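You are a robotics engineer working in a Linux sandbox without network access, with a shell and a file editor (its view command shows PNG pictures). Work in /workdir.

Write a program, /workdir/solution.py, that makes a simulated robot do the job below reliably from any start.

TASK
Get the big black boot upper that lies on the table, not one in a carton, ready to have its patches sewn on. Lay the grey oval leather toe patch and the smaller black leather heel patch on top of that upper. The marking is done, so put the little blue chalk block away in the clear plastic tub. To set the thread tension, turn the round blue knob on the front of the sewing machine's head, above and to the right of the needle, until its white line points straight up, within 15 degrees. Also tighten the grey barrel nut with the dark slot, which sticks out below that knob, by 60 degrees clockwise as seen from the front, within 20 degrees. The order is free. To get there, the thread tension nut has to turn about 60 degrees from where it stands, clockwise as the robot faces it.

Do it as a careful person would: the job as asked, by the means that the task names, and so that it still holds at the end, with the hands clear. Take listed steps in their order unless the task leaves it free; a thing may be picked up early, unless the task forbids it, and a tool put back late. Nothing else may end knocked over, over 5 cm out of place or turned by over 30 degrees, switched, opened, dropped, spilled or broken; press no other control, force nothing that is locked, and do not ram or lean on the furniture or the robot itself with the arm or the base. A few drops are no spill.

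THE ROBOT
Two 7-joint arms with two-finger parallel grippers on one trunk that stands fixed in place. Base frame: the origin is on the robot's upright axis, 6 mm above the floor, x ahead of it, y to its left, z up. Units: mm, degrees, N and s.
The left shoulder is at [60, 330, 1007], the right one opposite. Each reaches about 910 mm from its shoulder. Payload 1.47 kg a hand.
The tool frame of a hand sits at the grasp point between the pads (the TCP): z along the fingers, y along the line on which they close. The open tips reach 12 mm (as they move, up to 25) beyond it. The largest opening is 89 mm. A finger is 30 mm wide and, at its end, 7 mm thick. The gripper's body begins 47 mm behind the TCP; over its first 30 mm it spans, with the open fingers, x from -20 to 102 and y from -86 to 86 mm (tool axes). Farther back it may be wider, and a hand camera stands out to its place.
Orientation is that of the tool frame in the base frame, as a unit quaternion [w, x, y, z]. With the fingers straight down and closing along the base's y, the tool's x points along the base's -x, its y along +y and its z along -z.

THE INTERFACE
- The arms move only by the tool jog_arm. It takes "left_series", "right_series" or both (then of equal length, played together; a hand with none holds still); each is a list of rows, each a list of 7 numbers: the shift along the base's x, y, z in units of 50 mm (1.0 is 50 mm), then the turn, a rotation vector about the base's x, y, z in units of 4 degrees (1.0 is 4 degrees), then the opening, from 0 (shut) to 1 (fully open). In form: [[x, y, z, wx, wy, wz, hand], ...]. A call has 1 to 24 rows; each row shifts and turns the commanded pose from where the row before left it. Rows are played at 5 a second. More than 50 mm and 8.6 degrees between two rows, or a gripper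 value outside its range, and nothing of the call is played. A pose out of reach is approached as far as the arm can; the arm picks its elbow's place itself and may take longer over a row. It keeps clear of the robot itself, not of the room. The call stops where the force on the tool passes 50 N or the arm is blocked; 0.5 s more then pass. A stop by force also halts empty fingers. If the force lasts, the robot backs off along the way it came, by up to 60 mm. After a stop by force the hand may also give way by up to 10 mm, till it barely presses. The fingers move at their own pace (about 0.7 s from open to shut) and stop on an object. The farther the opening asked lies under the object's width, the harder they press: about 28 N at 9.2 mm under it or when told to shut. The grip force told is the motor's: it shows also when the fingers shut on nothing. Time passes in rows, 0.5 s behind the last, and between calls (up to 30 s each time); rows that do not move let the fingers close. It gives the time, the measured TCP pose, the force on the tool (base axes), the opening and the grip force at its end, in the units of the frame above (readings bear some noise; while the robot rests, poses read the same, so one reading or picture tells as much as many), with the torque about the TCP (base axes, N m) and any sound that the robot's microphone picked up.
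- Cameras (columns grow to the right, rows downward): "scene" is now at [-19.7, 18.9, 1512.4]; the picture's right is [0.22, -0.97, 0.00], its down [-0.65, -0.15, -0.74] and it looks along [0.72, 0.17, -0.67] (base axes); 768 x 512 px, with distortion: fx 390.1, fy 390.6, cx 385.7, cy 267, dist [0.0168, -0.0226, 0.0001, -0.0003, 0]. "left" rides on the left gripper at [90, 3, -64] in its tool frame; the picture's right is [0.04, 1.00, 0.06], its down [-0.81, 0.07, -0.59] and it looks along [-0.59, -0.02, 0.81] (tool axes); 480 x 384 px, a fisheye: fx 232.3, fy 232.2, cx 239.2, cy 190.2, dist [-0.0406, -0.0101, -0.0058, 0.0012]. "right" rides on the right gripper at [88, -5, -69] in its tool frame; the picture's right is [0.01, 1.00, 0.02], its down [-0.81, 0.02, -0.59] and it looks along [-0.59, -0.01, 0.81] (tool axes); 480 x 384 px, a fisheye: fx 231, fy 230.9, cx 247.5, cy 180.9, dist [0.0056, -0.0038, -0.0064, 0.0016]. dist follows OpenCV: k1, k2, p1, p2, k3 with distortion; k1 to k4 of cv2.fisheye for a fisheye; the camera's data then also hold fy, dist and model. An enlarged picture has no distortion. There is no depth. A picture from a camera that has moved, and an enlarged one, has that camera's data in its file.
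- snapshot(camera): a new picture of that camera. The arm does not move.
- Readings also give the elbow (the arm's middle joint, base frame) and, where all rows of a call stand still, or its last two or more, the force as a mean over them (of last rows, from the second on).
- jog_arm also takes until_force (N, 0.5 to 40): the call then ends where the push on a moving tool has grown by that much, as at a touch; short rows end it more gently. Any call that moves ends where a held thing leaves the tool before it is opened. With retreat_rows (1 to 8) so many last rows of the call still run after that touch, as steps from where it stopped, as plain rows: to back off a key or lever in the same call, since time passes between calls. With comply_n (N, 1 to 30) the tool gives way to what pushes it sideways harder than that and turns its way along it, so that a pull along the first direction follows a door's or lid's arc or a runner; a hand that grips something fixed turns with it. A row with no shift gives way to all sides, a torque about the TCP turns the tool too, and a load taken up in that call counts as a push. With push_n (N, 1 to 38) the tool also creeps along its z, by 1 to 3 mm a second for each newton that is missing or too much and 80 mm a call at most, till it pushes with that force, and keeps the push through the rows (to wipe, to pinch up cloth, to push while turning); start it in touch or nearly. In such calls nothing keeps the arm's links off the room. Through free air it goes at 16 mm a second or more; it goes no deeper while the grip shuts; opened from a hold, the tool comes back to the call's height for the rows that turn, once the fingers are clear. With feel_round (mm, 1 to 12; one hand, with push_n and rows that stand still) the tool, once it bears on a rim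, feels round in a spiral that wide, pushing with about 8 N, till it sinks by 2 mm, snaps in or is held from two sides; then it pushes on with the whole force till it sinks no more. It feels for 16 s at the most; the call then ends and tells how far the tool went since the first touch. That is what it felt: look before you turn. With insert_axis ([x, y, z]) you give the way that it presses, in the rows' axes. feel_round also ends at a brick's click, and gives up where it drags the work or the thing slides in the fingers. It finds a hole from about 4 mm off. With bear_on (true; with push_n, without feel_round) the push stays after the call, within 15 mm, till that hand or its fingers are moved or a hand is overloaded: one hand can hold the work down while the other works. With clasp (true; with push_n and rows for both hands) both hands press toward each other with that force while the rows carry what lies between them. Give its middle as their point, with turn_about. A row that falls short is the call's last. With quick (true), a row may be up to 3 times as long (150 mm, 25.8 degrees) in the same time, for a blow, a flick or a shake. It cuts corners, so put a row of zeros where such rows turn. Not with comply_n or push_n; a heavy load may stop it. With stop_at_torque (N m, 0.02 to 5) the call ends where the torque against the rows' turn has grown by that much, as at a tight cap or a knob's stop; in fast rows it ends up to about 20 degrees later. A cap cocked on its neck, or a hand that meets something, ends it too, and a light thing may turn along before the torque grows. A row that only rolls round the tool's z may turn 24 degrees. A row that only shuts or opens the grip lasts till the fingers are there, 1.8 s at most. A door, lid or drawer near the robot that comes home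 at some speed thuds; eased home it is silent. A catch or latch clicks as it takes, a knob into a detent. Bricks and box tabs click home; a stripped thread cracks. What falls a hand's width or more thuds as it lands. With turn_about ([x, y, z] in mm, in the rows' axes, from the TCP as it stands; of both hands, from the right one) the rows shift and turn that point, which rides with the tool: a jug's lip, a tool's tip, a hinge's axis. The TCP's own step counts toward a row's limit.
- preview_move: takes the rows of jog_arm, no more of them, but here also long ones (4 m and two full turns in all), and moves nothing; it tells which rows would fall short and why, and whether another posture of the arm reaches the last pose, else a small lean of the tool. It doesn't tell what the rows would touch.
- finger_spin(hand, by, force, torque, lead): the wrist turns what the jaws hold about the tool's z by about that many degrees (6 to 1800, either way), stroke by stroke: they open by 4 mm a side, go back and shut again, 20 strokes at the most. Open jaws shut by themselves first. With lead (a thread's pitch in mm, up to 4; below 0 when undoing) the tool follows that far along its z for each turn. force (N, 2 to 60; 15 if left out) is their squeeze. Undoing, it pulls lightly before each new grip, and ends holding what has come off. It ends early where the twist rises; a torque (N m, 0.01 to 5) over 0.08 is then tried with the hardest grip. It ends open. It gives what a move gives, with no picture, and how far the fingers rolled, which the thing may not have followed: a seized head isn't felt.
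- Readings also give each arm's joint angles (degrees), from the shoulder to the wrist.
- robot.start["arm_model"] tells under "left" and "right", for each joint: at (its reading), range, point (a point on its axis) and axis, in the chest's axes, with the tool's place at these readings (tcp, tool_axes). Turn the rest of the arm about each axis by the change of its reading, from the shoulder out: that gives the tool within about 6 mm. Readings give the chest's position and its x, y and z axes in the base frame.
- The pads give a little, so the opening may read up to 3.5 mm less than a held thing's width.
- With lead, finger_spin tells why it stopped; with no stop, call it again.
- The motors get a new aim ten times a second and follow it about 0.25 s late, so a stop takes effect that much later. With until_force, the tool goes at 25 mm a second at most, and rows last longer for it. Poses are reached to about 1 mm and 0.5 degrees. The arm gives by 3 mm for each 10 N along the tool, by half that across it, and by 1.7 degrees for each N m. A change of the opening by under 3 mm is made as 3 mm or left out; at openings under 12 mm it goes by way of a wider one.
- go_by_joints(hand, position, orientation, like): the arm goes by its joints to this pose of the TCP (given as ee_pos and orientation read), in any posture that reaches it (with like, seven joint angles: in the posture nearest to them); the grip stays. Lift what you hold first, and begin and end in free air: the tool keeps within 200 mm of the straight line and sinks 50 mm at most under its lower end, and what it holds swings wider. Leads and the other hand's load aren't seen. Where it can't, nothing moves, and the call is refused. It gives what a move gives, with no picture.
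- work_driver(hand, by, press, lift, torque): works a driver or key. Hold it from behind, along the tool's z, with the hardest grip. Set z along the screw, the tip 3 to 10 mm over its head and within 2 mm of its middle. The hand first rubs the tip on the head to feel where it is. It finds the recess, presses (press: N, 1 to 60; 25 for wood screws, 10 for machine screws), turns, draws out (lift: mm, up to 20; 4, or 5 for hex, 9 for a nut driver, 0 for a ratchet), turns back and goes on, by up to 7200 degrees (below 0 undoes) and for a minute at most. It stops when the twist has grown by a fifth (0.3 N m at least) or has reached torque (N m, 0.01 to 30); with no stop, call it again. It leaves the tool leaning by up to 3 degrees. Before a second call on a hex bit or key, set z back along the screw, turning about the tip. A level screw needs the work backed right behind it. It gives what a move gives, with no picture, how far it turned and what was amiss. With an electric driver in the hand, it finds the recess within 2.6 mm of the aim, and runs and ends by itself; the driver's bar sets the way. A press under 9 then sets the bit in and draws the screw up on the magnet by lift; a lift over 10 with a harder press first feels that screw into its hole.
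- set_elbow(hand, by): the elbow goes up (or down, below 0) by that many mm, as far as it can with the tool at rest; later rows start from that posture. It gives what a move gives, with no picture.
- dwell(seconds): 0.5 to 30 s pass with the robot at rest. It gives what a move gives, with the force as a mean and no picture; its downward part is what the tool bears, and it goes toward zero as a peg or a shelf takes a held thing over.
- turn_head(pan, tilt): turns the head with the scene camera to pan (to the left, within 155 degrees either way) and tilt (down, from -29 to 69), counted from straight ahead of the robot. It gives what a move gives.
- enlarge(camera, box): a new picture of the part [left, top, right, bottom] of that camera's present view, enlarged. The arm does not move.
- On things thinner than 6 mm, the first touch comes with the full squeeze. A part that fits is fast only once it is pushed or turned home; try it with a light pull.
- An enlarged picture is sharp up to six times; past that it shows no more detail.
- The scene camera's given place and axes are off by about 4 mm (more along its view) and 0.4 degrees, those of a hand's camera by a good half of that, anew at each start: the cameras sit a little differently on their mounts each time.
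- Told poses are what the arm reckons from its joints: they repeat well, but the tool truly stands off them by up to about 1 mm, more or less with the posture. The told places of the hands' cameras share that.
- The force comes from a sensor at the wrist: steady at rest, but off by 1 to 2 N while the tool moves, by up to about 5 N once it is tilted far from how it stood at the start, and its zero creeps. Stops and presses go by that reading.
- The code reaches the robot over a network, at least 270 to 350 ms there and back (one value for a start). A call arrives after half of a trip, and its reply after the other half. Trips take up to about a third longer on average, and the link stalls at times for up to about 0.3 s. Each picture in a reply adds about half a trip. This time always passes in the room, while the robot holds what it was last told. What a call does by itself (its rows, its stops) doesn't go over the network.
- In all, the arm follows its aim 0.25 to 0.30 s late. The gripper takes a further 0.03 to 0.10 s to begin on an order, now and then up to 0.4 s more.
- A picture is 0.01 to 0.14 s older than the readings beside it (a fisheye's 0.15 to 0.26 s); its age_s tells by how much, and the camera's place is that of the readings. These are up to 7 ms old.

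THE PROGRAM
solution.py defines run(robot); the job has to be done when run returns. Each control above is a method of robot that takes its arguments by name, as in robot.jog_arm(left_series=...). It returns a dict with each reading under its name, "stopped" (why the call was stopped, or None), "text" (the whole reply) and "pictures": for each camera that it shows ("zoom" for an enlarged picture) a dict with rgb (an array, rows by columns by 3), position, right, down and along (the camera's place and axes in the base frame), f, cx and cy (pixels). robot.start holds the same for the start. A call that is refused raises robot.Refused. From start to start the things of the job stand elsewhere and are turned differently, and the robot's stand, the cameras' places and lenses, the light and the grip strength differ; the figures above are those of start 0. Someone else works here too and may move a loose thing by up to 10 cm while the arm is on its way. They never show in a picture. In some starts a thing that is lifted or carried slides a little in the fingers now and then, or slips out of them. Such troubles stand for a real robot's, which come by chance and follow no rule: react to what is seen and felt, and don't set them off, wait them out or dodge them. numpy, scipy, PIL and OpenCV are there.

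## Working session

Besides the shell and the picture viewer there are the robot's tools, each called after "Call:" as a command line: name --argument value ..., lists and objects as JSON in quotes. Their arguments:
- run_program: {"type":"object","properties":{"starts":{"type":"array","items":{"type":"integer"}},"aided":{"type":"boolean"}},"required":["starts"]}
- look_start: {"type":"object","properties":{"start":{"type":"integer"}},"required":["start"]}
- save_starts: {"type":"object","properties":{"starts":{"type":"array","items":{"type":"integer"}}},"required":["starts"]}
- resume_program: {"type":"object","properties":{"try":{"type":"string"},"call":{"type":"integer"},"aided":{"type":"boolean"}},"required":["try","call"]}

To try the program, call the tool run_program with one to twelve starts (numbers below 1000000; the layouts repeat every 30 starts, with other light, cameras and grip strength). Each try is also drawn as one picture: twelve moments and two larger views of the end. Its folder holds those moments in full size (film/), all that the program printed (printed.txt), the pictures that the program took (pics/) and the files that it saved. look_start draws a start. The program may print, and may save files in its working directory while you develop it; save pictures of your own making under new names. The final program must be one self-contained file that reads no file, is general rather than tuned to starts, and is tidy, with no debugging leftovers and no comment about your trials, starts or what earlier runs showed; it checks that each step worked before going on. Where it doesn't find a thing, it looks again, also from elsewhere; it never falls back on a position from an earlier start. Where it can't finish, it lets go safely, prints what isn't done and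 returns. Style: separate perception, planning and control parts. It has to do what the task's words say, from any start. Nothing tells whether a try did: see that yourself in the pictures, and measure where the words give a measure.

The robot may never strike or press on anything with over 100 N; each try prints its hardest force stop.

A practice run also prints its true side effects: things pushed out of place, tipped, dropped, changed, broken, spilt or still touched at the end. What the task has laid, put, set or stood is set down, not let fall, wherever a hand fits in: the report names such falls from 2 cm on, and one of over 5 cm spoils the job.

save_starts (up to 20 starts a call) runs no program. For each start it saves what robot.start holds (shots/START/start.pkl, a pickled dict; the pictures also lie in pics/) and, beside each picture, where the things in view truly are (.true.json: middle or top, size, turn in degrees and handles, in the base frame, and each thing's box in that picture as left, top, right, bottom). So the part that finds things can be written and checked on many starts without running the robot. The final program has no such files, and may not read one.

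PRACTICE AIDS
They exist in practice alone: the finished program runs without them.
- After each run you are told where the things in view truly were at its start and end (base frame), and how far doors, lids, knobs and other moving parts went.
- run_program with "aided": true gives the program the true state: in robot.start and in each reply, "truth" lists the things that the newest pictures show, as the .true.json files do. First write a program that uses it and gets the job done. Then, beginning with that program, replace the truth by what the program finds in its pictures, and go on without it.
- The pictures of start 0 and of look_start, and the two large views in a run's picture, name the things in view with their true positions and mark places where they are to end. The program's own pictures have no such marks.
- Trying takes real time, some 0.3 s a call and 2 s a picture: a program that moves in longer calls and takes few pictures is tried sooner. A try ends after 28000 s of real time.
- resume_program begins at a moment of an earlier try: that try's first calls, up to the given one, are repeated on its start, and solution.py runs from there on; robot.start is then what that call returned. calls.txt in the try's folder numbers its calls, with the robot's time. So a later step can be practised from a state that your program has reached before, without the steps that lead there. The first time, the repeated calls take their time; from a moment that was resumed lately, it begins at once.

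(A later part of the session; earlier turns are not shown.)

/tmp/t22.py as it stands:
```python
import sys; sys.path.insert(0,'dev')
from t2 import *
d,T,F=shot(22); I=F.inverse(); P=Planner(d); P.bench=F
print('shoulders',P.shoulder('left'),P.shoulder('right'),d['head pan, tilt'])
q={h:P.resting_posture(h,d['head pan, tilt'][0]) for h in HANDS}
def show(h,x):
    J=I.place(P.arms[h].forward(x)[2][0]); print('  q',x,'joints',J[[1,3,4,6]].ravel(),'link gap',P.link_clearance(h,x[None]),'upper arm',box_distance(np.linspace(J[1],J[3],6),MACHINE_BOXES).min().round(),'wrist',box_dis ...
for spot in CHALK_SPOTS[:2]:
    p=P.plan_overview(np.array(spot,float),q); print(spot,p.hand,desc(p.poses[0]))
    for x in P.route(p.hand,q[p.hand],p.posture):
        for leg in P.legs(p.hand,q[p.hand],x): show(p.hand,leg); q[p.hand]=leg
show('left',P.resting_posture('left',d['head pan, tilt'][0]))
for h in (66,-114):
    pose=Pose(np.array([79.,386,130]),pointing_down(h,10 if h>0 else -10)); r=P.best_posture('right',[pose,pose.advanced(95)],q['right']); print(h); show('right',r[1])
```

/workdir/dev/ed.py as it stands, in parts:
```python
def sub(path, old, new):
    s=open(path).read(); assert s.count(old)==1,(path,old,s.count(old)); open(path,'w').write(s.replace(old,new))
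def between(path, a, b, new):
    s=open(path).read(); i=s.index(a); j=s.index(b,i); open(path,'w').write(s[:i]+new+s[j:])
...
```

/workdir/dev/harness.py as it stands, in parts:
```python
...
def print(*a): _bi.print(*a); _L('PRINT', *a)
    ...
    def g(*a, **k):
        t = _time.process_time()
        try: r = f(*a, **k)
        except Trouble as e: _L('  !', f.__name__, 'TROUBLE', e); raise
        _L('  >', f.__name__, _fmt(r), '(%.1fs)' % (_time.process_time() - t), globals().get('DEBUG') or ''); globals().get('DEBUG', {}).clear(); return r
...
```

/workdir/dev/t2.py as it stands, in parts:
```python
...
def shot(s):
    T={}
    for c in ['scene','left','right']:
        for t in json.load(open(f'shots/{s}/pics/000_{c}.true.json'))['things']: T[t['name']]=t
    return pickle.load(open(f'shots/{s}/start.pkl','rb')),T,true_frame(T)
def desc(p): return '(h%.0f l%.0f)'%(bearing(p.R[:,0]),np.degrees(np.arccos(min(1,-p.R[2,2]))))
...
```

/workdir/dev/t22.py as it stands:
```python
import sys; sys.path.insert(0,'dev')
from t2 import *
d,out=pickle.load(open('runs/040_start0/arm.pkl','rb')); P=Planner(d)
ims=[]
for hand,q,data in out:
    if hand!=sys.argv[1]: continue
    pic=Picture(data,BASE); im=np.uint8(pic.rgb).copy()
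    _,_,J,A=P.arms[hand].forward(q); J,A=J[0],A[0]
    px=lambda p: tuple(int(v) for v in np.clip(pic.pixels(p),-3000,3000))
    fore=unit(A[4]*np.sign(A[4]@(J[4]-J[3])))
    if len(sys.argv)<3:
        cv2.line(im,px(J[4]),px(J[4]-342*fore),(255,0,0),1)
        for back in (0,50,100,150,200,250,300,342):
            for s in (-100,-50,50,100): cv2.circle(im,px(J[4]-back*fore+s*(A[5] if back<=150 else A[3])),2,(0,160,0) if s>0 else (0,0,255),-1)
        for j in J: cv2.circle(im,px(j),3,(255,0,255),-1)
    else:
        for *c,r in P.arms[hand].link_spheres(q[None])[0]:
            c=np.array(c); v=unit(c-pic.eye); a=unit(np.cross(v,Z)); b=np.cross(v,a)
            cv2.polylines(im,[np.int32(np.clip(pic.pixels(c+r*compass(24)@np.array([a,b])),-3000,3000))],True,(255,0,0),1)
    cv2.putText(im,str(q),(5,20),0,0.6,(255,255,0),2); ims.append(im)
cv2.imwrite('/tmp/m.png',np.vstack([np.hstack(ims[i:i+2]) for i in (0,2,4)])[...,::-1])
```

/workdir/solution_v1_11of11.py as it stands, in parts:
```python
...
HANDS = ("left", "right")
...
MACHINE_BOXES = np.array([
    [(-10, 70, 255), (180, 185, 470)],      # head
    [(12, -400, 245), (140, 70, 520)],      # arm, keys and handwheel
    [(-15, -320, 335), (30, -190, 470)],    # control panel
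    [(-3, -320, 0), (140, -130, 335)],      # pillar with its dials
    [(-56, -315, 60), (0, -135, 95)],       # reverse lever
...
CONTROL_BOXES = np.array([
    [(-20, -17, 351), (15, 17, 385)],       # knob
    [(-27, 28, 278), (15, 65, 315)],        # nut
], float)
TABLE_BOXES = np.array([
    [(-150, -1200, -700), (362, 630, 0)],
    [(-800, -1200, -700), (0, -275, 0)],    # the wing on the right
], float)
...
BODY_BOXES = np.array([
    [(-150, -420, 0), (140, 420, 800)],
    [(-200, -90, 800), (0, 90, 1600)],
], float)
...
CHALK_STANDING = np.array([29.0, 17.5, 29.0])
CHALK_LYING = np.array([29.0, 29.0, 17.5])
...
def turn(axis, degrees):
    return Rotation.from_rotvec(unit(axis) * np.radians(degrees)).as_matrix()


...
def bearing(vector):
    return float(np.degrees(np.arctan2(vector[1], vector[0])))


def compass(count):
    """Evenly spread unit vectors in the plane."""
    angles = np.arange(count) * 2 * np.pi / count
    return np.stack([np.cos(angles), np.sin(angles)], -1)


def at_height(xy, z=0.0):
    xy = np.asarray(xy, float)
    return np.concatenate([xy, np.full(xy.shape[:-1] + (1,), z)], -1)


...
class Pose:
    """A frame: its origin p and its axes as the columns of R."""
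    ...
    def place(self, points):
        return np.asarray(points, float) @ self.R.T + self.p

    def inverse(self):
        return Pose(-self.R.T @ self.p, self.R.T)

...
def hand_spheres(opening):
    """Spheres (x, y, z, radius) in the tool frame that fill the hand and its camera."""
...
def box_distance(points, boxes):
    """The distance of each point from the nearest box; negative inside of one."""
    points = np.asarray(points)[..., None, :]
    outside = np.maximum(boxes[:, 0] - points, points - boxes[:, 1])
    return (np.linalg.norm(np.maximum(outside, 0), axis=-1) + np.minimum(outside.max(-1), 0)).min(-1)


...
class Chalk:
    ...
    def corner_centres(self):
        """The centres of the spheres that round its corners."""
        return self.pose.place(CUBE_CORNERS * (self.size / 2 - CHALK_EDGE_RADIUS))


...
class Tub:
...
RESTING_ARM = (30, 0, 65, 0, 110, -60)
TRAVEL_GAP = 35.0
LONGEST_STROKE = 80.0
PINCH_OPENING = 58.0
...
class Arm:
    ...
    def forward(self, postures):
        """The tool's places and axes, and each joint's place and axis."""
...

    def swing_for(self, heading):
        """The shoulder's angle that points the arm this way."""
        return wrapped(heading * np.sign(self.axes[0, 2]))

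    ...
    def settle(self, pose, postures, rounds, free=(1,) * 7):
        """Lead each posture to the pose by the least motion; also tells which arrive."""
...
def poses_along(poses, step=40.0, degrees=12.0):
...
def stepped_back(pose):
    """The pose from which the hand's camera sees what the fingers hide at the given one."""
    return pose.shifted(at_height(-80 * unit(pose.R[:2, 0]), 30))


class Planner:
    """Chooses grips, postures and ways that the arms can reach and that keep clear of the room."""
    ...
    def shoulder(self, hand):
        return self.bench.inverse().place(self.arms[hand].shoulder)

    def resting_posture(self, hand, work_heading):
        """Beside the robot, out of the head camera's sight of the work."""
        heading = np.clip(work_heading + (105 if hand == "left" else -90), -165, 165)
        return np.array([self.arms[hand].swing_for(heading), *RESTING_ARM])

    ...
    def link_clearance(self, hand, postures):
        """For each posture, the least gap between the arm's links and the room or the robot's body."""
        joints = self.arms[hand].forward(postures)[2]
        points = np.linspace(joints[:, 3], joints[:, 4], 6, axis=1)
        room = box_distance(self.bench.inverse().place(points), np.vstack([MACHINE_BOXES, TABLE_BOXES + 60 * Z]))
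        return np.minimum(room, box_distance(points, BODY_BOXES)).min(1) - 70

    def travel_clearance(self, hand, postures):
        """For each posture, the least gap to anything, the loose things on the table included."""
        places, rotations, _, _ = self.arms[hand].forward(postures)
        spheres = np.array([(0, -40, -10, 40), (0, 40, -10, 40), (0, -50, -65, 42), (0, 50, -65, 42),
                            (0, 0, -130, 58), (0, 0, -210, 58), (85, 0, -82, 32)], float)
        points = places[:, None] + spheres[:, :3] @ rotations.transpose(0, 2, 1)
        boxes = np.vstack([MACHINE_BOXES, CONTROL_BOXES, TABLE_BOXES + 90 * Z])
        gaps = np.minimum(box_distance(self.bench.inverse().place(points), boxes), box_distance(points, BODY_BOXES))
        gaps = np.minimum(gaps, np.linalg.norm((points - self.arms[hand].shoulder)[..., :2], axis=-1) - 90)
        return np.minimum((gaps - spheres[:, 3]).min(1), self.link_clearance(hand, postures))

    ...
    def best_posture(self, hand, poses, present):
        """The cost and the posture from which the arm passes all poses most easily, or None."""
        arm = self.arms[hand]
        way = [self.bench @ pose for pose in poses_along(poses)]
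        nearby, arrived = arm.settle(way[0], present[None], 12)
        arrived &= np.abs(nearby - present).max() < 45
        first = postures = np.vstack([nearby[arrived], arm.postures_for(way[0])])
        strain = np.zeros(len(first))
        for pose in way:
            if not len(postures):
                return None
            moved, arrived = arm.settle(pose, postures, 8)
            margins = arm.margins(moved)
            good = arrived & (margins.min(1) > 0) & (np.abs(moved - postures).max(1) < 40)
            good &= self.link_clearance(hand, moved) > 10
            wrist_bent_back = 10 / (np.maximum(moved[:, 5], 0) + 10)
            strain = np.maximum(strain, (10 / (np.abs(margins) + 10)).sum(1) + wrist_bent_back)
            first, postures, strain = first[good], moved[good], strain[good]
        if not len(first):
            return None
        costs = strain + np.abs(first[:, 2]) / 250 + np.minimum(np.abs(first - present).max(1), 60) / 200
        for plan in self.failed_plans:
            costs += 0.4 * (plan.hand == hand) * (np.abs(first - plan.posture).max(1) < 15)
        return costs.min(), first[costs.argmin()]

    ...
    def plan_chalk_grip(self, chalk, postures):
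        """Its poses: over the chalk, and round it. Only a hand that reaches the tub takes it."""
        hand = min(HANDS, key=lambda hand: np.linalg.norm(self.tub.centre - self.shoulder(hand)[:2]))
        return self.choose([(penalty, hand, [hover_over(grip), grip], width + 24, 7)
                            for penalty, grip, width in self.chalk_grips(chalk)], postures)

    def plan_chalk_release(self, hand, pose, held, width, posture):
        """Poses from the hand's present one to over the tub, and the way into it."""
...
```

View /tmp/m.png

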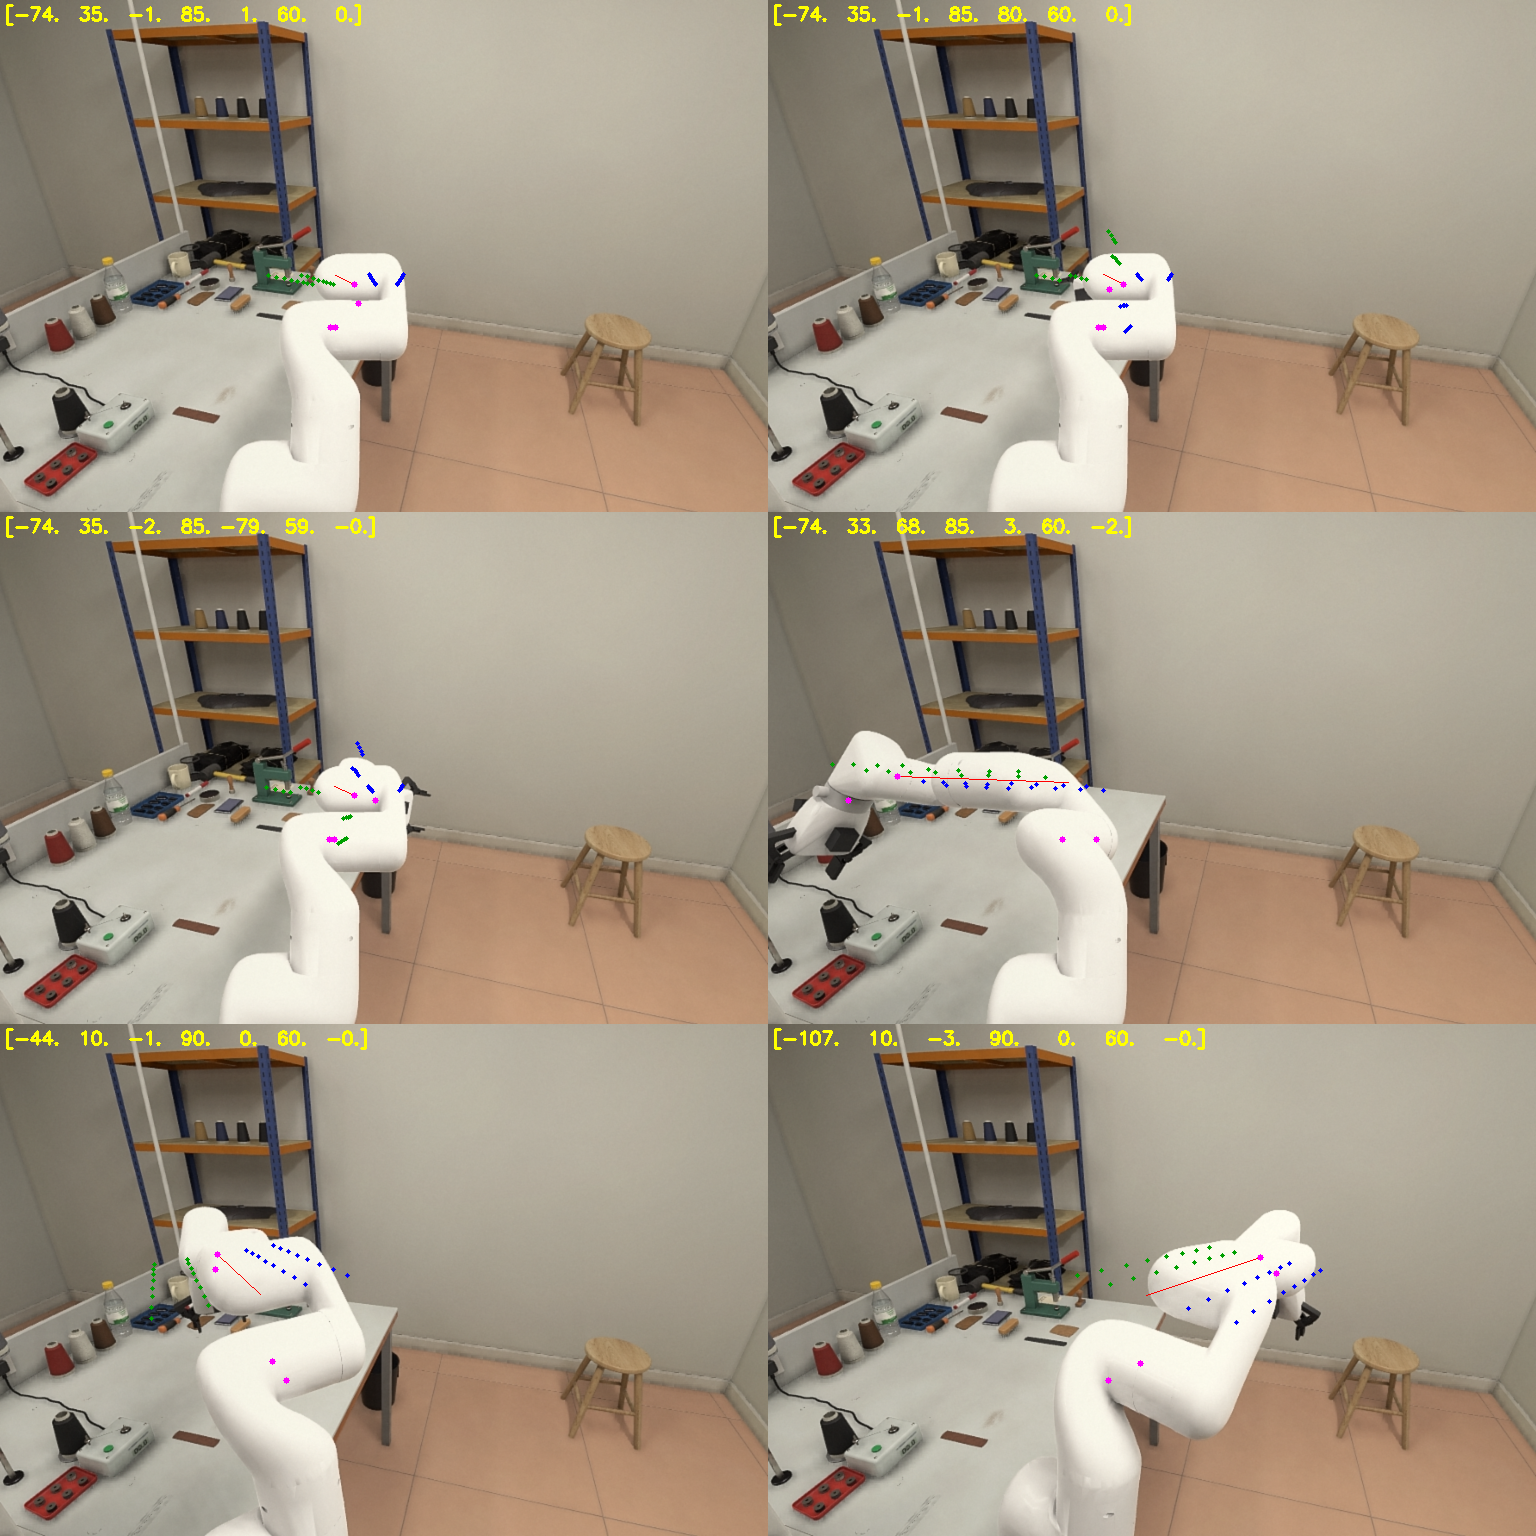

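```bash
cd /workdir && python3 dev/t22.py left && python3 -c "
import cv2; im=cv2.imread('/tmp/m.png'); import numpy as np
t=[im[r*512+170:r*512+430,c*768+(0 if (r,c)==(1,1) else 0):c*768+768] for r in range(3) for c in range(2)]
cv2.imwrite('/tmp/m.png',np.vstack([np.hstack(t[i:i+2]) for i in (0,2,4)]))"
```

```text
(no output)
```

View /tmp/m.png

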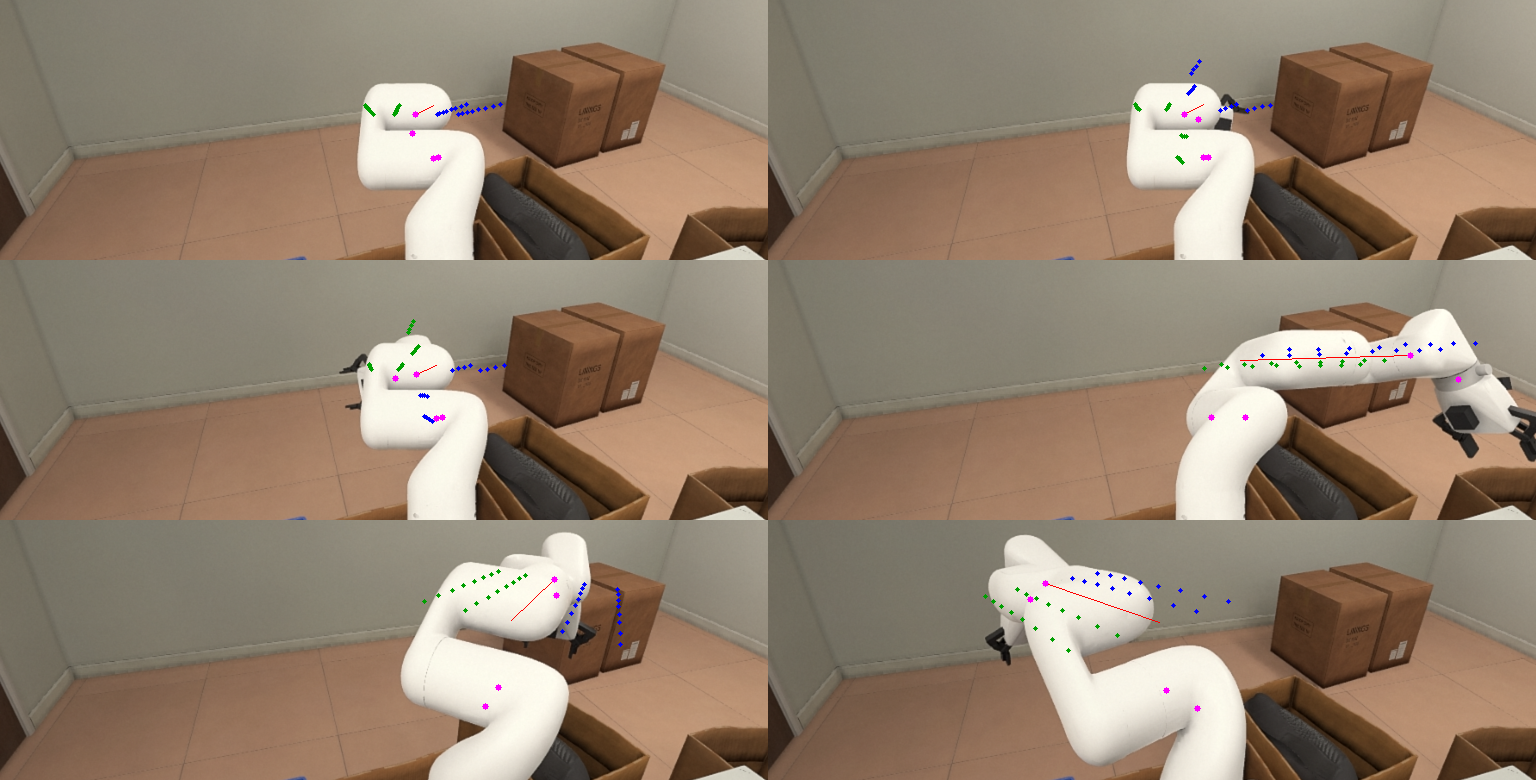

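```bash
cd /workdir && cat dev/ed.py && python3 - <<'EOF'
import sys; sys.path.insert(0,'dev')
from ed import *
sub(C,'''    def swing_for(self, heading):''','''    def link_spheres(self, postures):
        """Spheres (x, y, z, radius) that fill the arm from the elbow to the wrist. Both bulge to the outer side."""
        places, rotations, points, axes = self.forward(postures)
        axes *= np.sign(self.axes[0, 2])
        elbow, wrist, along, elbow_side, wrist_side = points[:, 3], points[:, 4], axes[:, 4], -axes[:, 3], -axes[:, 5]
        centres = [elbow, elbow + 65 * elbow_side, wrist - 285 * along + 60 * elbow_side]
        centres += [wrist - back * along for back in (285, 230, 175, 120, 0)]
        centres += [wrist - back * along + 55 * wrist_side for back in (120, 80, 40, 0)]
        centres += [places - 265 * rotations[..., 2]]
        return at_height(np.stack(centres, 1), LINK_RADIUS)

    def swing_for(self, heading):''')
sub(C,"TRAVEL_GAP = 35.0\n","LINK_RADIUS = 52.0\nLINK_GAP = 25.0             # between a working arm's links and the room\nTRAVEL_GAP = 35.0\n")
EOF
python3 dev/t22.py right 1 && python3 -c "
import cv2; im=cv2.imread('/tmp/m.png'); import numpy as np
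t=[im[r*512+170:r*512+430,c*768:c*768+768] for r in range(3) for c in range(2)]
cv2.imwrite('/tmp/m.png',np.vstack([np.hstack(t[i:i+2]) for i in (0,2,4)]))"
cat > /tmp/t23.py <<'EOF'
import sys; sys.path.insert(0,'dev')
from t2 import *
d,T,F=shot(22); I=F.inverse(); P=Planner(d); P.bench=F
for x in ([-1.9, 54.4, 0.9, 49.5, 4.3, 67.0, -27.8],[12.8, 41.6, -22.5, 77.6, 32.7, 48.8, -46.1]):
    S=P.arms['right'].link_spheres(np.array([x]))[0]; p=I.place(S[:,:3]); g=box_distance(p,MACHINE_BOXES)-S[:,3]; print(g, p[g.argmin()])
EOF
python3 /tmp/t23.py
```

```text
def sub(path, old, new):
    s=open(path).read(); assert s.count(old)==1,(path,old,s.count(old)); open(path,'w').write(s.replace(old,new))
def between(path, a, b, new):
    s=open(path).read(); i=s.index(a); j=s.index(b,i); open(path,'w').write(s[:i]+new+s[j:])
A,B,C,D,E=['/workdir/src/'+n for n in ('a_common.py','b_perception.py','c_planning.py','d_control.py','e_job.py')]
[207. 170. 111. 150. 109.  68.  38.  66.  -7. -23.  -2.  23. 109.] [-25. 210. 381.]
[263. 228. 166. 200. 157. 114.  75.  36.  51.  20.  -8. -17.  49.] [-19. 219. 336.]
```

View /tmp/m.png

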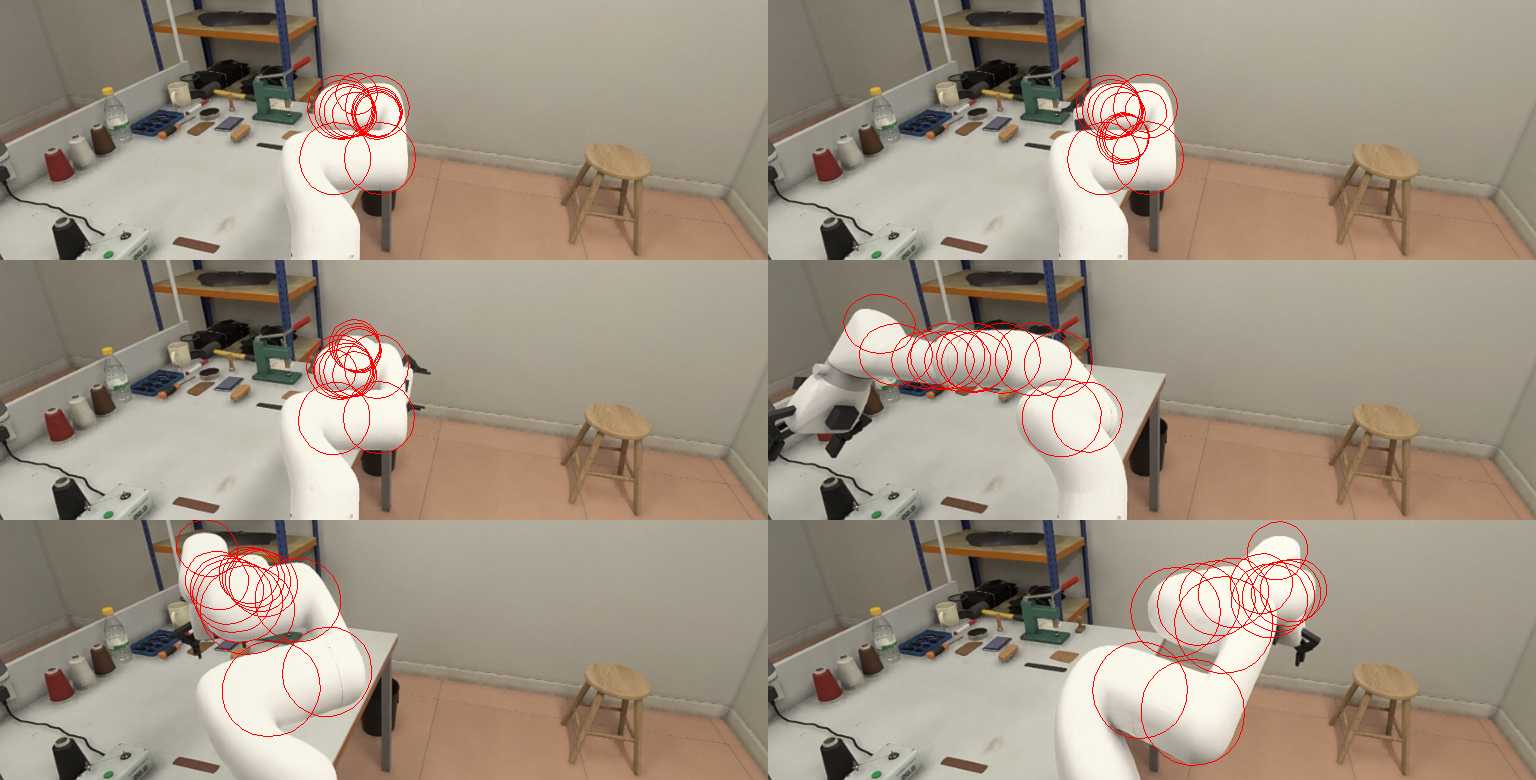

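```bash
cd /workdir && python3 - <<'EOF'
import sys; sys.path.insert(0,'dev')
from ed import *
sub(C,"LINK_RADIUS = 52.0\nLINK_GAP = 25.0 ","LINK_RADIUS = 48.0\nLINK_GAP = 15.0 ")
sub(C,"places - 265 * rotations","places - 255 * rotations")
between(C,"        joints = self.arms[hand].forward(postures)[2]\n        points = np.linspace","\n    def travel_clearance",'''        points = self.arms[hand].link_centres(postures)
        room = box_distance(self.bench.inverse().place(points), np.vstack([MACHINE_BOXES, CONTROL_BOXES, TABLE_BOXES + 80 * Z]))
        return np.minimum(room, box_distance(points, BODY_BOXES)).min(1) - LINK_RADIUS
''')
sub(C,'''    def link_spheres(self, postures):
        """Spheres (x, y, z, radius) that fill the arm from the elbow to the wrist. Both bulge to the outer side."""''','''    def link_centres(self, postures):
        """The centres of spheres that fill the arm from the elbow to the wrist. Both bulge to the outer side."""''')
sub(C,'''        centres += [places - 255 * rotations[..., 2]]
        return at_height(np.stack(centres, 1), LINK_RADIUS)''','''        return np.stack([*centres, places - 255 * rotations[..., 2]], 1)''')
sub(C,"self.link_clearance(hand, moved) > 10","self.link_clearance(hand, moved) > LINK_GAP")
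EOF
cat > dev/t23.py <<'EOF'
import sys,re; sys.path.insert(0,'dev')
from t2 import *
for r in sys.argv[1:]:
    try: L=open(r+'/log.txt').read().split('\n')
    except FileNotFoundError: continue
    s=int(r.split('start')[1])%30; d,T,F=shot(s); P=Planner(d)
    b=[l for l in L if 'find_bench Pose' in l]
    if not b: continue
    v=[float(x) for x in re.findall(r'-?\d+\.?\d*',b[-1].split('Pose')[1])]; P.bench=Pose(np.array(v[:3]),turn(Z,bearing(v[6:8])))
    out=[]
    for l in L:
        m=re.match(r'(\d+) t=\d+ \S+ ([lr]) \[(.*?)\].* q \[(.*?)\]',l)
        if m:
            h='left' if m[2]=='l' else 'right'; q=np.array(m[4].split(),float)
            p=P.bench.inverse().place(P.arms[h].link_centres(q[None])[0]); g=box_distance(p,np.vstack([MACHINE_BOXES,CONTROL_BOXES]))-LINK_RADIUS
            out.append((g.min(),int(g.argmin()),m[1],m[2],np.array(m[3].split(),float)))
    out.sort(key=lambda o:o[0]); ch=[o for o in out if o[4][1]>330]
    print(r,s,'%.0f'%out[0][0],*out[0][1:],'| chalk %.0f'%ch[0][0] if ch else '',*(ch[0][1:] if ch else ()))
EOF
python3 dev/t23.py runs/03[0-3]_*
```

```text
runs/030_start70 10 22 11 138 r [ -5. 234.  83.] | chalk 177 12 13 l [110. 394. 567.]
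runs/031_start61 1 30 11 107 l [-100.  -84.   23.] | chalk 140 12 11 l [-100.  347.  292.]
runs/031_start62 2 43 12 169 l [-100. -231.  134.] | chalk 106 4 90 l [144. 473.  84.]
runs/031_start63 3 41 11 107 l [-99. -84.  39.] | chalk 205 12 13 l [ -7. 435. 605.]
runs/031_start65 5 135 12 12 l [-99. 367. 291.] | chalk 135 12 12 l [-99. 367. 291.]
runs/031_start66 6 25 11 128 l [-103.  -76.   39.] | chalk 121 12 11 l [-102.  361.  303.]
runs/031_start67 7 33 11 126 l [-100.  -82.   24.] | chalk 126 12 12 l [-108.  392.  303.]
runs/031_start75 15 42 12 169 l [-100. -230.  135.] | chalk 165 3 96 l [238. 558. 132.]
runs/032_start65 5 40 11 127 r [ -2. 226. 101.] | chalk 197 12 13 l [ -8. 438. 602.]
runs/032_start68 8 43 12 152 r [-100. -230.   70.] | chalk 187 12 13 l [ 19. 462. 585.]
runs/032_start69 9 35 11 124 r [ -2. 227.  80.] | chalk 184 12 13 l [ 34. 450. 583.]
runs/032_start71 11 34 11 127 r [ -3. 234.  83.] | chalk 194 12 13 l [ 21. 470. 593.]
runs/032_start72 12 19 11 125 r [ -3. 231. 104.] | chalk 210 12 13 l [ -7. 447. 606.]
runs/032_start73 13 39 12 152 r [-104. -229.  134.] | chalk 46 12 106 l [-197.  395.  292.]
runs/032_start74 14 31 11 123 r [ -4. 236.  78.] | chalk 137 12 13 l [ 71. 401. 558.]
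runs/032_start76 16 45 12 149 r [-101. -229.  134.] | chalk 194 12 61 l [-150.  370.  236.]
runs/033_start30 0 28 11 136 l [-100.  -77.   61.] | chalk 189 12 12 l [ -1. 409. 602.]
runs/033_start62 2 52 12 154 l [-100. -233.  136.] | chalk 144 5 85 l [144. 472. 135.]
runs/033_start63 3 40 11 110 l [-96. -85.  26.] | chalk 204 12 13 l [ -7. 434. 605.]
runs/033_start73 13 37 11 180 r [-91. 190.  81.] | chalk 46 12 121 l [-198.  395.  292.]
```

```bash
cd /workdir && ls shots; nproc; for s in $(seq 0 24); do echo $s; done | OMP_NUM_THREADS=1 xargs -P 8 -I{} sh -c 'python3 dev/t2.py {} > /tmp/p{}.txt 2>&1'; grep -h -E "TROUBLE|Error" /tmp/p[0-9]*.txt; for s in $(seq 0 24); do grep -h -E "chalk|tub" /tmp/p$s.txt | tr '\n' ' '; echo; done
```

```text
0
1
10
100
101
102
103
104
105
106
107
108
109
11
12
120
121
122
123
124
125
126
127
128
129
13
130
131
132
133
134
135
136
137
138
139
14
15
16
17
18
19
2
20
21
22
23
24
3
30
31
32
33
34
35
36
37
38
39
4
40
41
42
43
44
45
46
47
48
49
5
6
60
61
62
63
64
65
66
67
68
69
7
70
71
72
73
74
75
76
77
78
79
8
9
90
91
92
93
94
95
96
97
98
99
2
0 chalk left [-16.  15.   0. 111.   0.  54. -45.] (h-30 l0) (h-30 l0) 1 0.6s 0 tub 1 (h7 l15) w 18.0 fall 12 0.5s 
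1 chalk left [-14.  24.   0.  96.  -0.  60. -38.] (h-23 l0) (h-23 l0) 1 0.7s 1 tub 1 (h12 l30) w 17.0 fall 18 1.2s 
2 chalk left [-70.  35.   0.  78.   0.  66. -49.] (h-25 l0) (h-25 l0) 1 0.8s 2 tub 1 (h36 l0) w 18.0 fall 11 0.1s 
3 chalk left [-13.  37.   0.  78.   0.  66.  32.] (h40 l0) (h40 l0) 1 0.6s 3 tub 1 (h10 l20) w 17.0 fall 12 0.6s 
4 chalk left [-4. 31.  0. 86.  0. 63. 90.] (h96 l0) (h96 l0) 1 0.9s 4 tub 1 (h6 l20) w 17.0 fall 13 0.6s 
5 chalk left [-11.  13.   0. 114.  10.  47. -55.] (h-32 l10) (h-32 l10) 1 1.0s 5 tub 1 (h19 l0) w 17.0 fall 7 0.2s 
6 chalk left [-24.  34.   0.  83.  -0.  63.  51.] (h71 l0) (h71 l0) 1 0.9s 6 tub 1 (h9 l20) w 18.0 fall 13 0.6s 
7 chalk left [-16.  20.   0. 103.  -0.  57.  24.] (h42 l0) (h42 l0) 1 0.6s 7 tub 1 (h15 l30) w 17.0 fall 18 1.0s 
8 chalk left [-13.  55.   0.  44.   0.  81. -31.] (h-20 l0) (h-20 l0) 1 1.5s 8 tub 1 (h3 l20) w 18.0 fall 14 0.5s 
9 chalk left [ -3.  35.   0.  78.  -0.  66. -77.] (h-76 l0) (h-76 l0) 1 0.6s 9 tub 1 (h2 l20) w 17.0 fall 13 0.6s 
10 chalk left [ 3. 28.  0. 93. -0. 59. 47.] (h41 l0) (h41 l0) 1 0.6s 10 tub 1 (h-0 l25) w 18.0 fall 16 0.6s 
11 chalk left [-14.  43.   0.  68.  -0.  69. -61.] (h-47 l0) (h-47 l0) 1 0.8s 11 tub 1 (h8 l20) w 18.0 fall 14 0.6s 
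12 chalk left [  3.  47.   0.  61.   4.  62. -24.] (h-20 l10) (h-20 l10) 1 1.3s 12 tub 1 (h10 l0) w 17.0 fall 10 0.1s 
13 chalk left [-11.  34.   0.  83.   0.  64. -66.] (h-59 l0) (h-59 l0) 1 0.9s 13 tub 1 (h11 l15) w 17.0 fall 11 0.4s 
14 chalk left [ -9.  10.   0. 117.  -0.  53.  78.] (h82 l0) (h82 l0) 1 0.6s 14 tub 1 (h9 l15) w 17.0 fall 11 0.5s 
15 chalk left [-90.  -6.   0. 138.  -0.  48.  62.] (h100 l0) (h100 l0) 1 1.1s 15 tub 1 (h30 l10) w 17.0 fall 10 0.4s 
16 chalk left [-8. 47.  0. 62. -0. 71. 44.] (h53 l0) (h53 l0) 1 0.6s 16 tub 1 (h12 l15) w 18.0 fall 11 0.5s 
17 chalk left [-17.  51.   0.  54.   0.  75.   9.] (h20 l0) (h20 l0) 1 0.5s 17 tub 1 (h11 l0) w 17.0 fall 10 0.1s 
18 chalk left [ -9.  10.   0. 115.   0.  55.  -1.] (h7 l0) (h7 l0) 1 0.6s 18 tub 1 (h3 l15) w 18.0 fall 11 0.5s 
19 chalk left [ -8.  50.   0.  61.  16.  55. -50.] (h-34 l20) (h-34 l20) 1 3.8s 19 tub 1 (h15 l15) w 17.0 fall 12 0.3s 
20 chalk left [ -4.  48.   0.  65.  10.  50. -29.] (h-20 l20) (h-20 l20) 1 5.2s 20 tub 1 (h13 l0) w 28.0 fall 14 0.1s 
21 chalk left [-9. 45.  0. 65. -0. 70. 55.] (h61 l0) (h61 l0) 1 0.3s 21 tub 1 (h12 l10) w 18.0 fall 11 0.2s 
22 chalk right [ 6. 41.  0. 73. -3. 56. 15.] (h33 l10) (h33 l10) 4 0.4s 22 tub 1 (h42 l35) w 18.0 fall 23 0.2s 
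23 chalk left [-27.  30.   0.  87.  -0.  63.  -1.] (h19 l0) (h19 l0) 1 0.2s 23 tub 1 (h10 l25) w 17.0 fall 15 0.2s 
24 chalk left [-19.  32.   0.  86.  -0.  63.  39.] (h52 l0) (h52 l0) 1 0.2s 24 tub 1 (h4 l0) w 17.0 fall 11 0.1s 
```

```bash
cd /workdir && cat > dev/t24.py <<'EOF'
import sys; sys.path.insert(0,'dev')
from t2 import *
rng=np.random.default_rng(1)
def trial(s,dc,dt,lying,jit=0):
    d,T,F=shot(s); I=F.inverse(); P=Planner(d)
    P.bench=Pose(at_height(rng.normal(0,jit,2)),turn(Z,rng.normal(0,jit/10)))@F if jit else F
    rest={h:P.resting_posture(h,d['head pan, tilt'][0]) for h in HANDS}
    t=T['clear tub']; P.tub=Tub(I.place(t['centre'])[:2]+dt,t['size'][2]/77); t=T['blue chalk holder']
    size=CHALK_LYING if lying else CHALK_STANDING
    xy=I.place(t['centre'])[:2]+dc
    if np.linalg.norm(xy-P.tub.centre)<62 or xy[1]<375: return
    c=Chalk(Pose(at_height(xy,size[2]/2),turn(Z,rng.uniform(0,180))),size)
    print(s,'chalk',xy,'L' if lying else 'S','tub',P.tub.centre,end=' ')
    try:
        p=P.plan_chalk_grip(c,rest); print(p.hand,p.posture,desc(p.poses[0]),end=' ')
        held=Chalk(p.poses[1].inverse()@c.pose,c.size)
        carry,way=P.plan_chalk_release(p.hand,p.poses[0],held,p.opening-24,p.posture)
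        q=p.posture[None]; g=[]
        for step in poses_along([p.poses[0],*carry,stepped_back(way[0]),*way]):
            q,_=P.arms[p.hand].settle(P.bench@step,q,8); g.append(P.link_clearance(p.hand,q)[0])
        print('->',len(carry),desc(way[-1]),'fall %.0f'%(way[-1].place(held.corner_centres())[:,2].min()-3),'gap %.0f end %.0f hand %.0f'%(min(g),g[-1],(box_distance(np.array([x.place(hand_spheres(20)[:,:3]) for x in poses_along([p.poses[0],*carry,stepped_back(way[0])])]),MACHINE_BOXES)-hand_spheres(20)[:,3]).min()))
    except Trouble as e: print('TROUBLE',e)
def off(): return compass(36)[rng.integers(36)]*rng.uniform(40,100)
if __name__=='__main__':
  s,n=int(sys.argv[1]),int(sys.argv[2]); jit=float(sys.argv[3]) if len(sys.argv)>3 else 0
  for i in range(n):
    trial(s,0*off(),0*off(),False,jit); trial(s,off(),0*off(),False,jit); trial(s,0*off(),off(),False,jit); trial(s,off(),0*off(),True,jit)
EOF
python3 - <<'EOF'
import sys; sys.path.insert(0,'dev')
from t2 import *
for s in range(25):
    d,T,F=shot(s); I=F.inverse(); P=Planner(d); P.bench=F; tub=I.place(T['clear tub']['centre'])[:2]
    print(s,I.p[:2],'%.0f'%bearing(I.R[:,0]),'L',P.shoulder('left')[:2],'R',P.shoulder('right')[:2],'tub',tub,[round(np.linalg.norm(tub-P.shoulder(h)[:2])) for h in HANDS],'chalk',I.place(T['blue chalk holder']['centre'])[:2])
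EOF
python3 dev/t24.py 22 10
```

```text
0 [-677.   46.] -1 L [-613.  375.] R [-620. -285.] tub [148. 475.] [768, 1080] chalk [-109.  518.]
1 [-669.   40.] 1 L [-617.  371.] R [-602. -289.] tub [183. 542.] [817, 1143] chalk [-60. 526.]
2 [-711.   28.] -46 L [-431.  214.] R [-907. -244.] tub [ 35. 557.] [579, 1236] chalk [146. 473.]
3 [-714.   66.] -5 L [-628.  391.] R [-680. -267.] tub [133. 524.] [773, 1134] chalk [  2. 483.]
4 [-742.  120.] 2 L [-694.  452.] R [-670. -208.] tub [ 78. 529.] [776, 1050] chalk [-86. 518.]
5 [-664.   25.] 5 L [-632.  359.] R [-576. -298.] tub [-19. 565.] [647, 1028] chalk [-88. 478.]
6 [-679.   25.] -4 L [-596.  350.] R [-642. -308.] tub [173. 467.] [778, 1125] chalk [-11. 564.]
7 [-651.   20.] 2 L [-603.  352.] R [-579. -307.] tub [194. 559.] [824, 1161] chalk [-74. 522.]
8 [-670.   96.] -2 L [-600.  424.] R [-620. -236.] tub [175. 460.] [776, 1057] chalk [ 83. 565.]
9 [-671.  118.] -2 L [-597.  445.] R [-624. -214.] tub [196. 475.] [794, 1072] chalk [ 36. 454.]
10 [-563.  237.] -3 L [-484.  563.] R [-521.  -96.] tub [320. 561.] [804, 1067] chalk [105. 499.]
11 [-662.   96.] -0 L [-601.  426.] R [-602. -234.] tub [182. 531.] [790, 1096] chalk [ 40. 588.]
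12 [-672.   92.] 6 L [-647.  426.] R [-578. -230.] tub [-25. 539.] [633, 948] chalk [ 87. 439.]
13 [-634.   25.] -4 L [-552.  350.] R [-596. -308.] tub [188. 499.] [755, 1125] chalk [ 67. 424.]
14 [-598.   68.] -5 L [-510.  391.] R [-567. -266.] tub [233. 512.] [752, 1116] chalk [-12. 427.]
15 [-698.   28.] -52 L [-401.  183.] R [-922. -222.] tub [243. 554.] [743, 1400] chalk [-83. 435.]
16 [-684.   63.] 1 L [-627.  394.] R [-620. -266.] tub [127. 548.] [770, 1106] chalk [ 41. 492.]
17 [-685.   68.] -6 L [-589.  389.] R [-662. -267.] tub [-22. 505.] [578, 1002] chalk [ 87. 514.]
18 [-600.   77.] -1 L [-532.  406.] R [-549. -254.] tub [227. 449.] [761, 1048] chalk [-34. 472.]
19 [-618.   60.] -0 L [-555.  390.] R [-560. -270.] tub [180. 586.] [760, 1131] chalk [221. 424.]
20 [-669.  111.] -1 L [-601.  440.] R [-616. -220.] tub [-68. 560.] [546, 953] chalk [188. 441.]
21 [-685.   88.] -3 L [-610.  415.] R [-640. -244.] tub [110. 571.] [736, 1107] chalk [ 54. 492.]
22 [-739.  115.] 41 L [-912.  403.] R [-477.  -93.] tub [151. 466.] [1065, 841] chalk [ 21. 417.]
23 [-710.   67.] -7 L [-610.  388.] R [-692. -267.] tub [174. 520.] [795, 1170] chalk [-37. 592.]
24 [-629.  124.] -6 L [-535.  445.] R [-605. -211.] tub [-37. 481.] [499, 895] chalk [ 64. 587.]
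22 chalk [ 21. 417.] S tub [151. 466.] right [ 9. 48.  0. 60. -9. 67. 62.] (h-9 l10) -> 1 (h42 l35) fall 25 gap -18 end -15 hand 90
22 chalk [ 32. 482.] S tub [151. 466.] right [  3.  43.   0.  72.  13.  48. -36.] (h74 l20) -> 1 (h42 l35) fall 25 gap 14 end 15 hand 90
22 chalk [ 21. 417.] S tub [151. 466.] right [  2.  42.   0.  71.   6.  59. -32.] (h73 l10) -> 1 (h42 l35) fall 25 gap 8 end 10 hand 90
22 chalk [ 64. 382.] S tub [151. 466.] right [ 28.  53. -50.  69.  44.  66. -30.] (h50 l10) -> 1 (h42 l35) fall 25 gap 24 end 45 hand 90
22 chalk [ 21. 417.] S tub [ 55. 483.] right [ 5. 40.  0. 74. -1. 56.  6.] (h40 l10) -> 1 (h47 l20) fall 21 gap 42 end 49 hand 143
22 chalk [ 11. 473.] L tub [151. 466.] right [  5.  54.   0.  49.   7.  69. -40.] (h85 l10) -> 1 (h42 l35) fall 33 gap 12 end 12 hand 94
22 chalk [ 21. 417.] S tub [151. 466.] right [ 4. 40.  0. 74.  1. 56. -5.] (h50 l10) -> 1 (h42 l35) fall 29 gap 2 end 2 hand 94
22 chalk [-40. 490.] S tub [151. 466.] right [  9.  49.   0.  58.   8.  66. -48.] (h95 l10) -> 1 (h42 l35) fall 25 gap 15 end 16 hand 90
22 chalk [ 21. 417.] S tub [ 77. 493.] right [  3.  41.   0.  72.   4.  57. -21.] (h63 l10) -> 1 (h47 l25) fall 23 gap 24 end 50 hand 136
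22 chalk [ 40. 470.] L tub [151. 466.] right [ 13.  49.   0.  60. -18.  59.  61.] (h2 l20) -> 1 (h42 l35) fall 33 gap -20 end -17 hand 94
22 chalk [ 21. 417.] S tub [151. 466.] right [  9.  58.   0.  42. -10.  79.  85.] (h-32 l10) -> 1 (h42 l35) fall 25 gap -22 end -19 hand 90
22 chalk [ 21. 417.] S tub [159. 422.] right [  9.  54.   0.  48. -10.  75.  79.] (h-26 l10) -> 1 (h39 l30) fall 21 gap -41 end -40 hand 66
22 chalk [ 21. 417.] S tub [151. 466.] right [ 5. 40.  0. 74. -1. 56.  7.] (h40 l10) -> 1 (h42 l35) fall 29 gap -1 end -1 hand 94
22 chalk [-23. 454.] S tub [151. 466.] right [  5.  51.   0.  55.  10.  71. -72.] (h115 l10) -> 1 (h42 l35) fall 25 gap 15 end 21 hand 90
22 chalk [ 21. 417.] S tub [160. 418.] right [ 16.  47. -25.  65.  28.  66. -57.] (h87 l10) -> 1 (h39 l30) fall 21 gap 5 end 9 hand 62
22 chalk [-12. 474.] L tub [151. 466.] right [  6.  51.   0.  54.   8.  68. -50.] (h94 l10) -> 1 (h42 l35) fall 33 gap 15 end 15 hand 94
22 chalk [ 21. 417.] S tub [151. 466.] right [  9.  52.   0.  53. -10.  72.  74.] (h-21 l10) -> 1 (h42 l35) fall 25 gap -20 end -17 hand 90
22 chalk [ 72. 436.] S tub [151. 466.] right [ 4. 39.  0. 80. -3. 41.  9.] (h38 l20) -> 1 (h42 l35) fall 25 gap -3 end -3 hand 90
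22 chalk [ 21. 417.] S tub [182. 382.] right [ 6. 41.  0. 73. -4. 57. 19.] (h30 l10) -> 1 (h36 l30) fall 21 gap -54 end -46 hand 35
22 chalk [ 59. 463.] L tub [151. 466.] right [ 7. 42.  0. 75. -8. 44. 21.] (h32 l20) -> 1 (h42 l35) fall 33 gap -7 end -6 hand 94
22 chalk [ 21. 417.] S tub [151. 466.] right [  2.  43.   0.  70.   6.  59. -35.] (h76 l10) -> 1 (h42 l35) fall 25 gap 8 end 11 hand 90
22 chalk [-47. 378.] S tub [151. 466.] right [  6.  37.   0.  77.  -0.  66. -83.] (h131 l0) -> 1 (h42 l35) fall 23 gap 13 end 20 hand 90
22 chalk [ 21. 417.] S tub [ 92. 396.] right [  8.  24.   0. 107. -32.  25.  52.] (h24 l30) -> 1 (h41 l10) fall 17 gap -23 end -22 hand 90
22 chalk [ 73. 448.] L tub [151. 466.] right [ 5. 41.  0. 77. -5. 43. 14.] (h35 l20) -> 1 (h42 l35) fall 33 gap -5 end -4 hand 94
22 chalk [ 21. 417.] S tub [151. 466.] right [ 7. 43.  0. 69. -7. 60. 38.] (h13 l10) -> 1 (h42 l35) fall 25 gap -11 end -10 hand 90
22 chalk [ 21. 417.] S tub [201. 508.] right [ 6. 41.  0. 73. -4. 57. 19.] (h30 l10) TROUBLE the tub is out of reach
22 chalk [-50. 392.] L tub [151. 466.] right [ 7. 39.  0. 74. -0. 67.  8.] (h41 l0) -> 1 (h42 l35) fall 31 gap -0 end -0 hand 95
22 chalk [ 21. 417.] S tub [151. 466.] right [ 7. 42.  0. 71. -6. 58. 31.] (h20 l10) -> 1 (h42 l35) fall 25 gap -9 end -8 hand 90
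22 chalk [ 77. 427.] S tub [151. 466.] right [ 18.  42. -25.  78.  30.  46. -32.] (h56 l20) -> 1 (h42 l35) fall 25 gap 16 end 32 hand 90
22 chalk [ 76. 483.] L tub [151. 466.] right [ 15.  50.   0.  62. -31.  54.  71.] (h0 l30) -> 1 (h42 l35) fall 33 gap -27 end -23 hand 94
22 chalk [ 21. 417.] S tub [151. 466.] right [ 16.  47. -25.  65.  28.  66. -58.] (h88 l10) -> 1 (h42 l35) fall 25 gap 24 end 35 hand 90
22 chalk [-24. 401.] S tub [151. 466.] right [ 6. 45.  0. 63. -0. 72. 86.] (h-39 l0) -> 1 (h42 l35) fall 23 gap -19 end -16 hand 90
22 chalk [ 21. 417.] S tub [139. 537.] right [ 6. 41.  0. 72. -4. 57. 22.] (h27 l10) -> 1 (h46 l55) fall 41 gap 23 end 26 hand 115
22 chalk [ 77. 449.] L tub [151. 466.] right [ 3. 42.  0. 76.  2. 43. -5.] (h47 l20) -> 1 (h42 l35) fall 33 gap 2 end 2 hand 94
```

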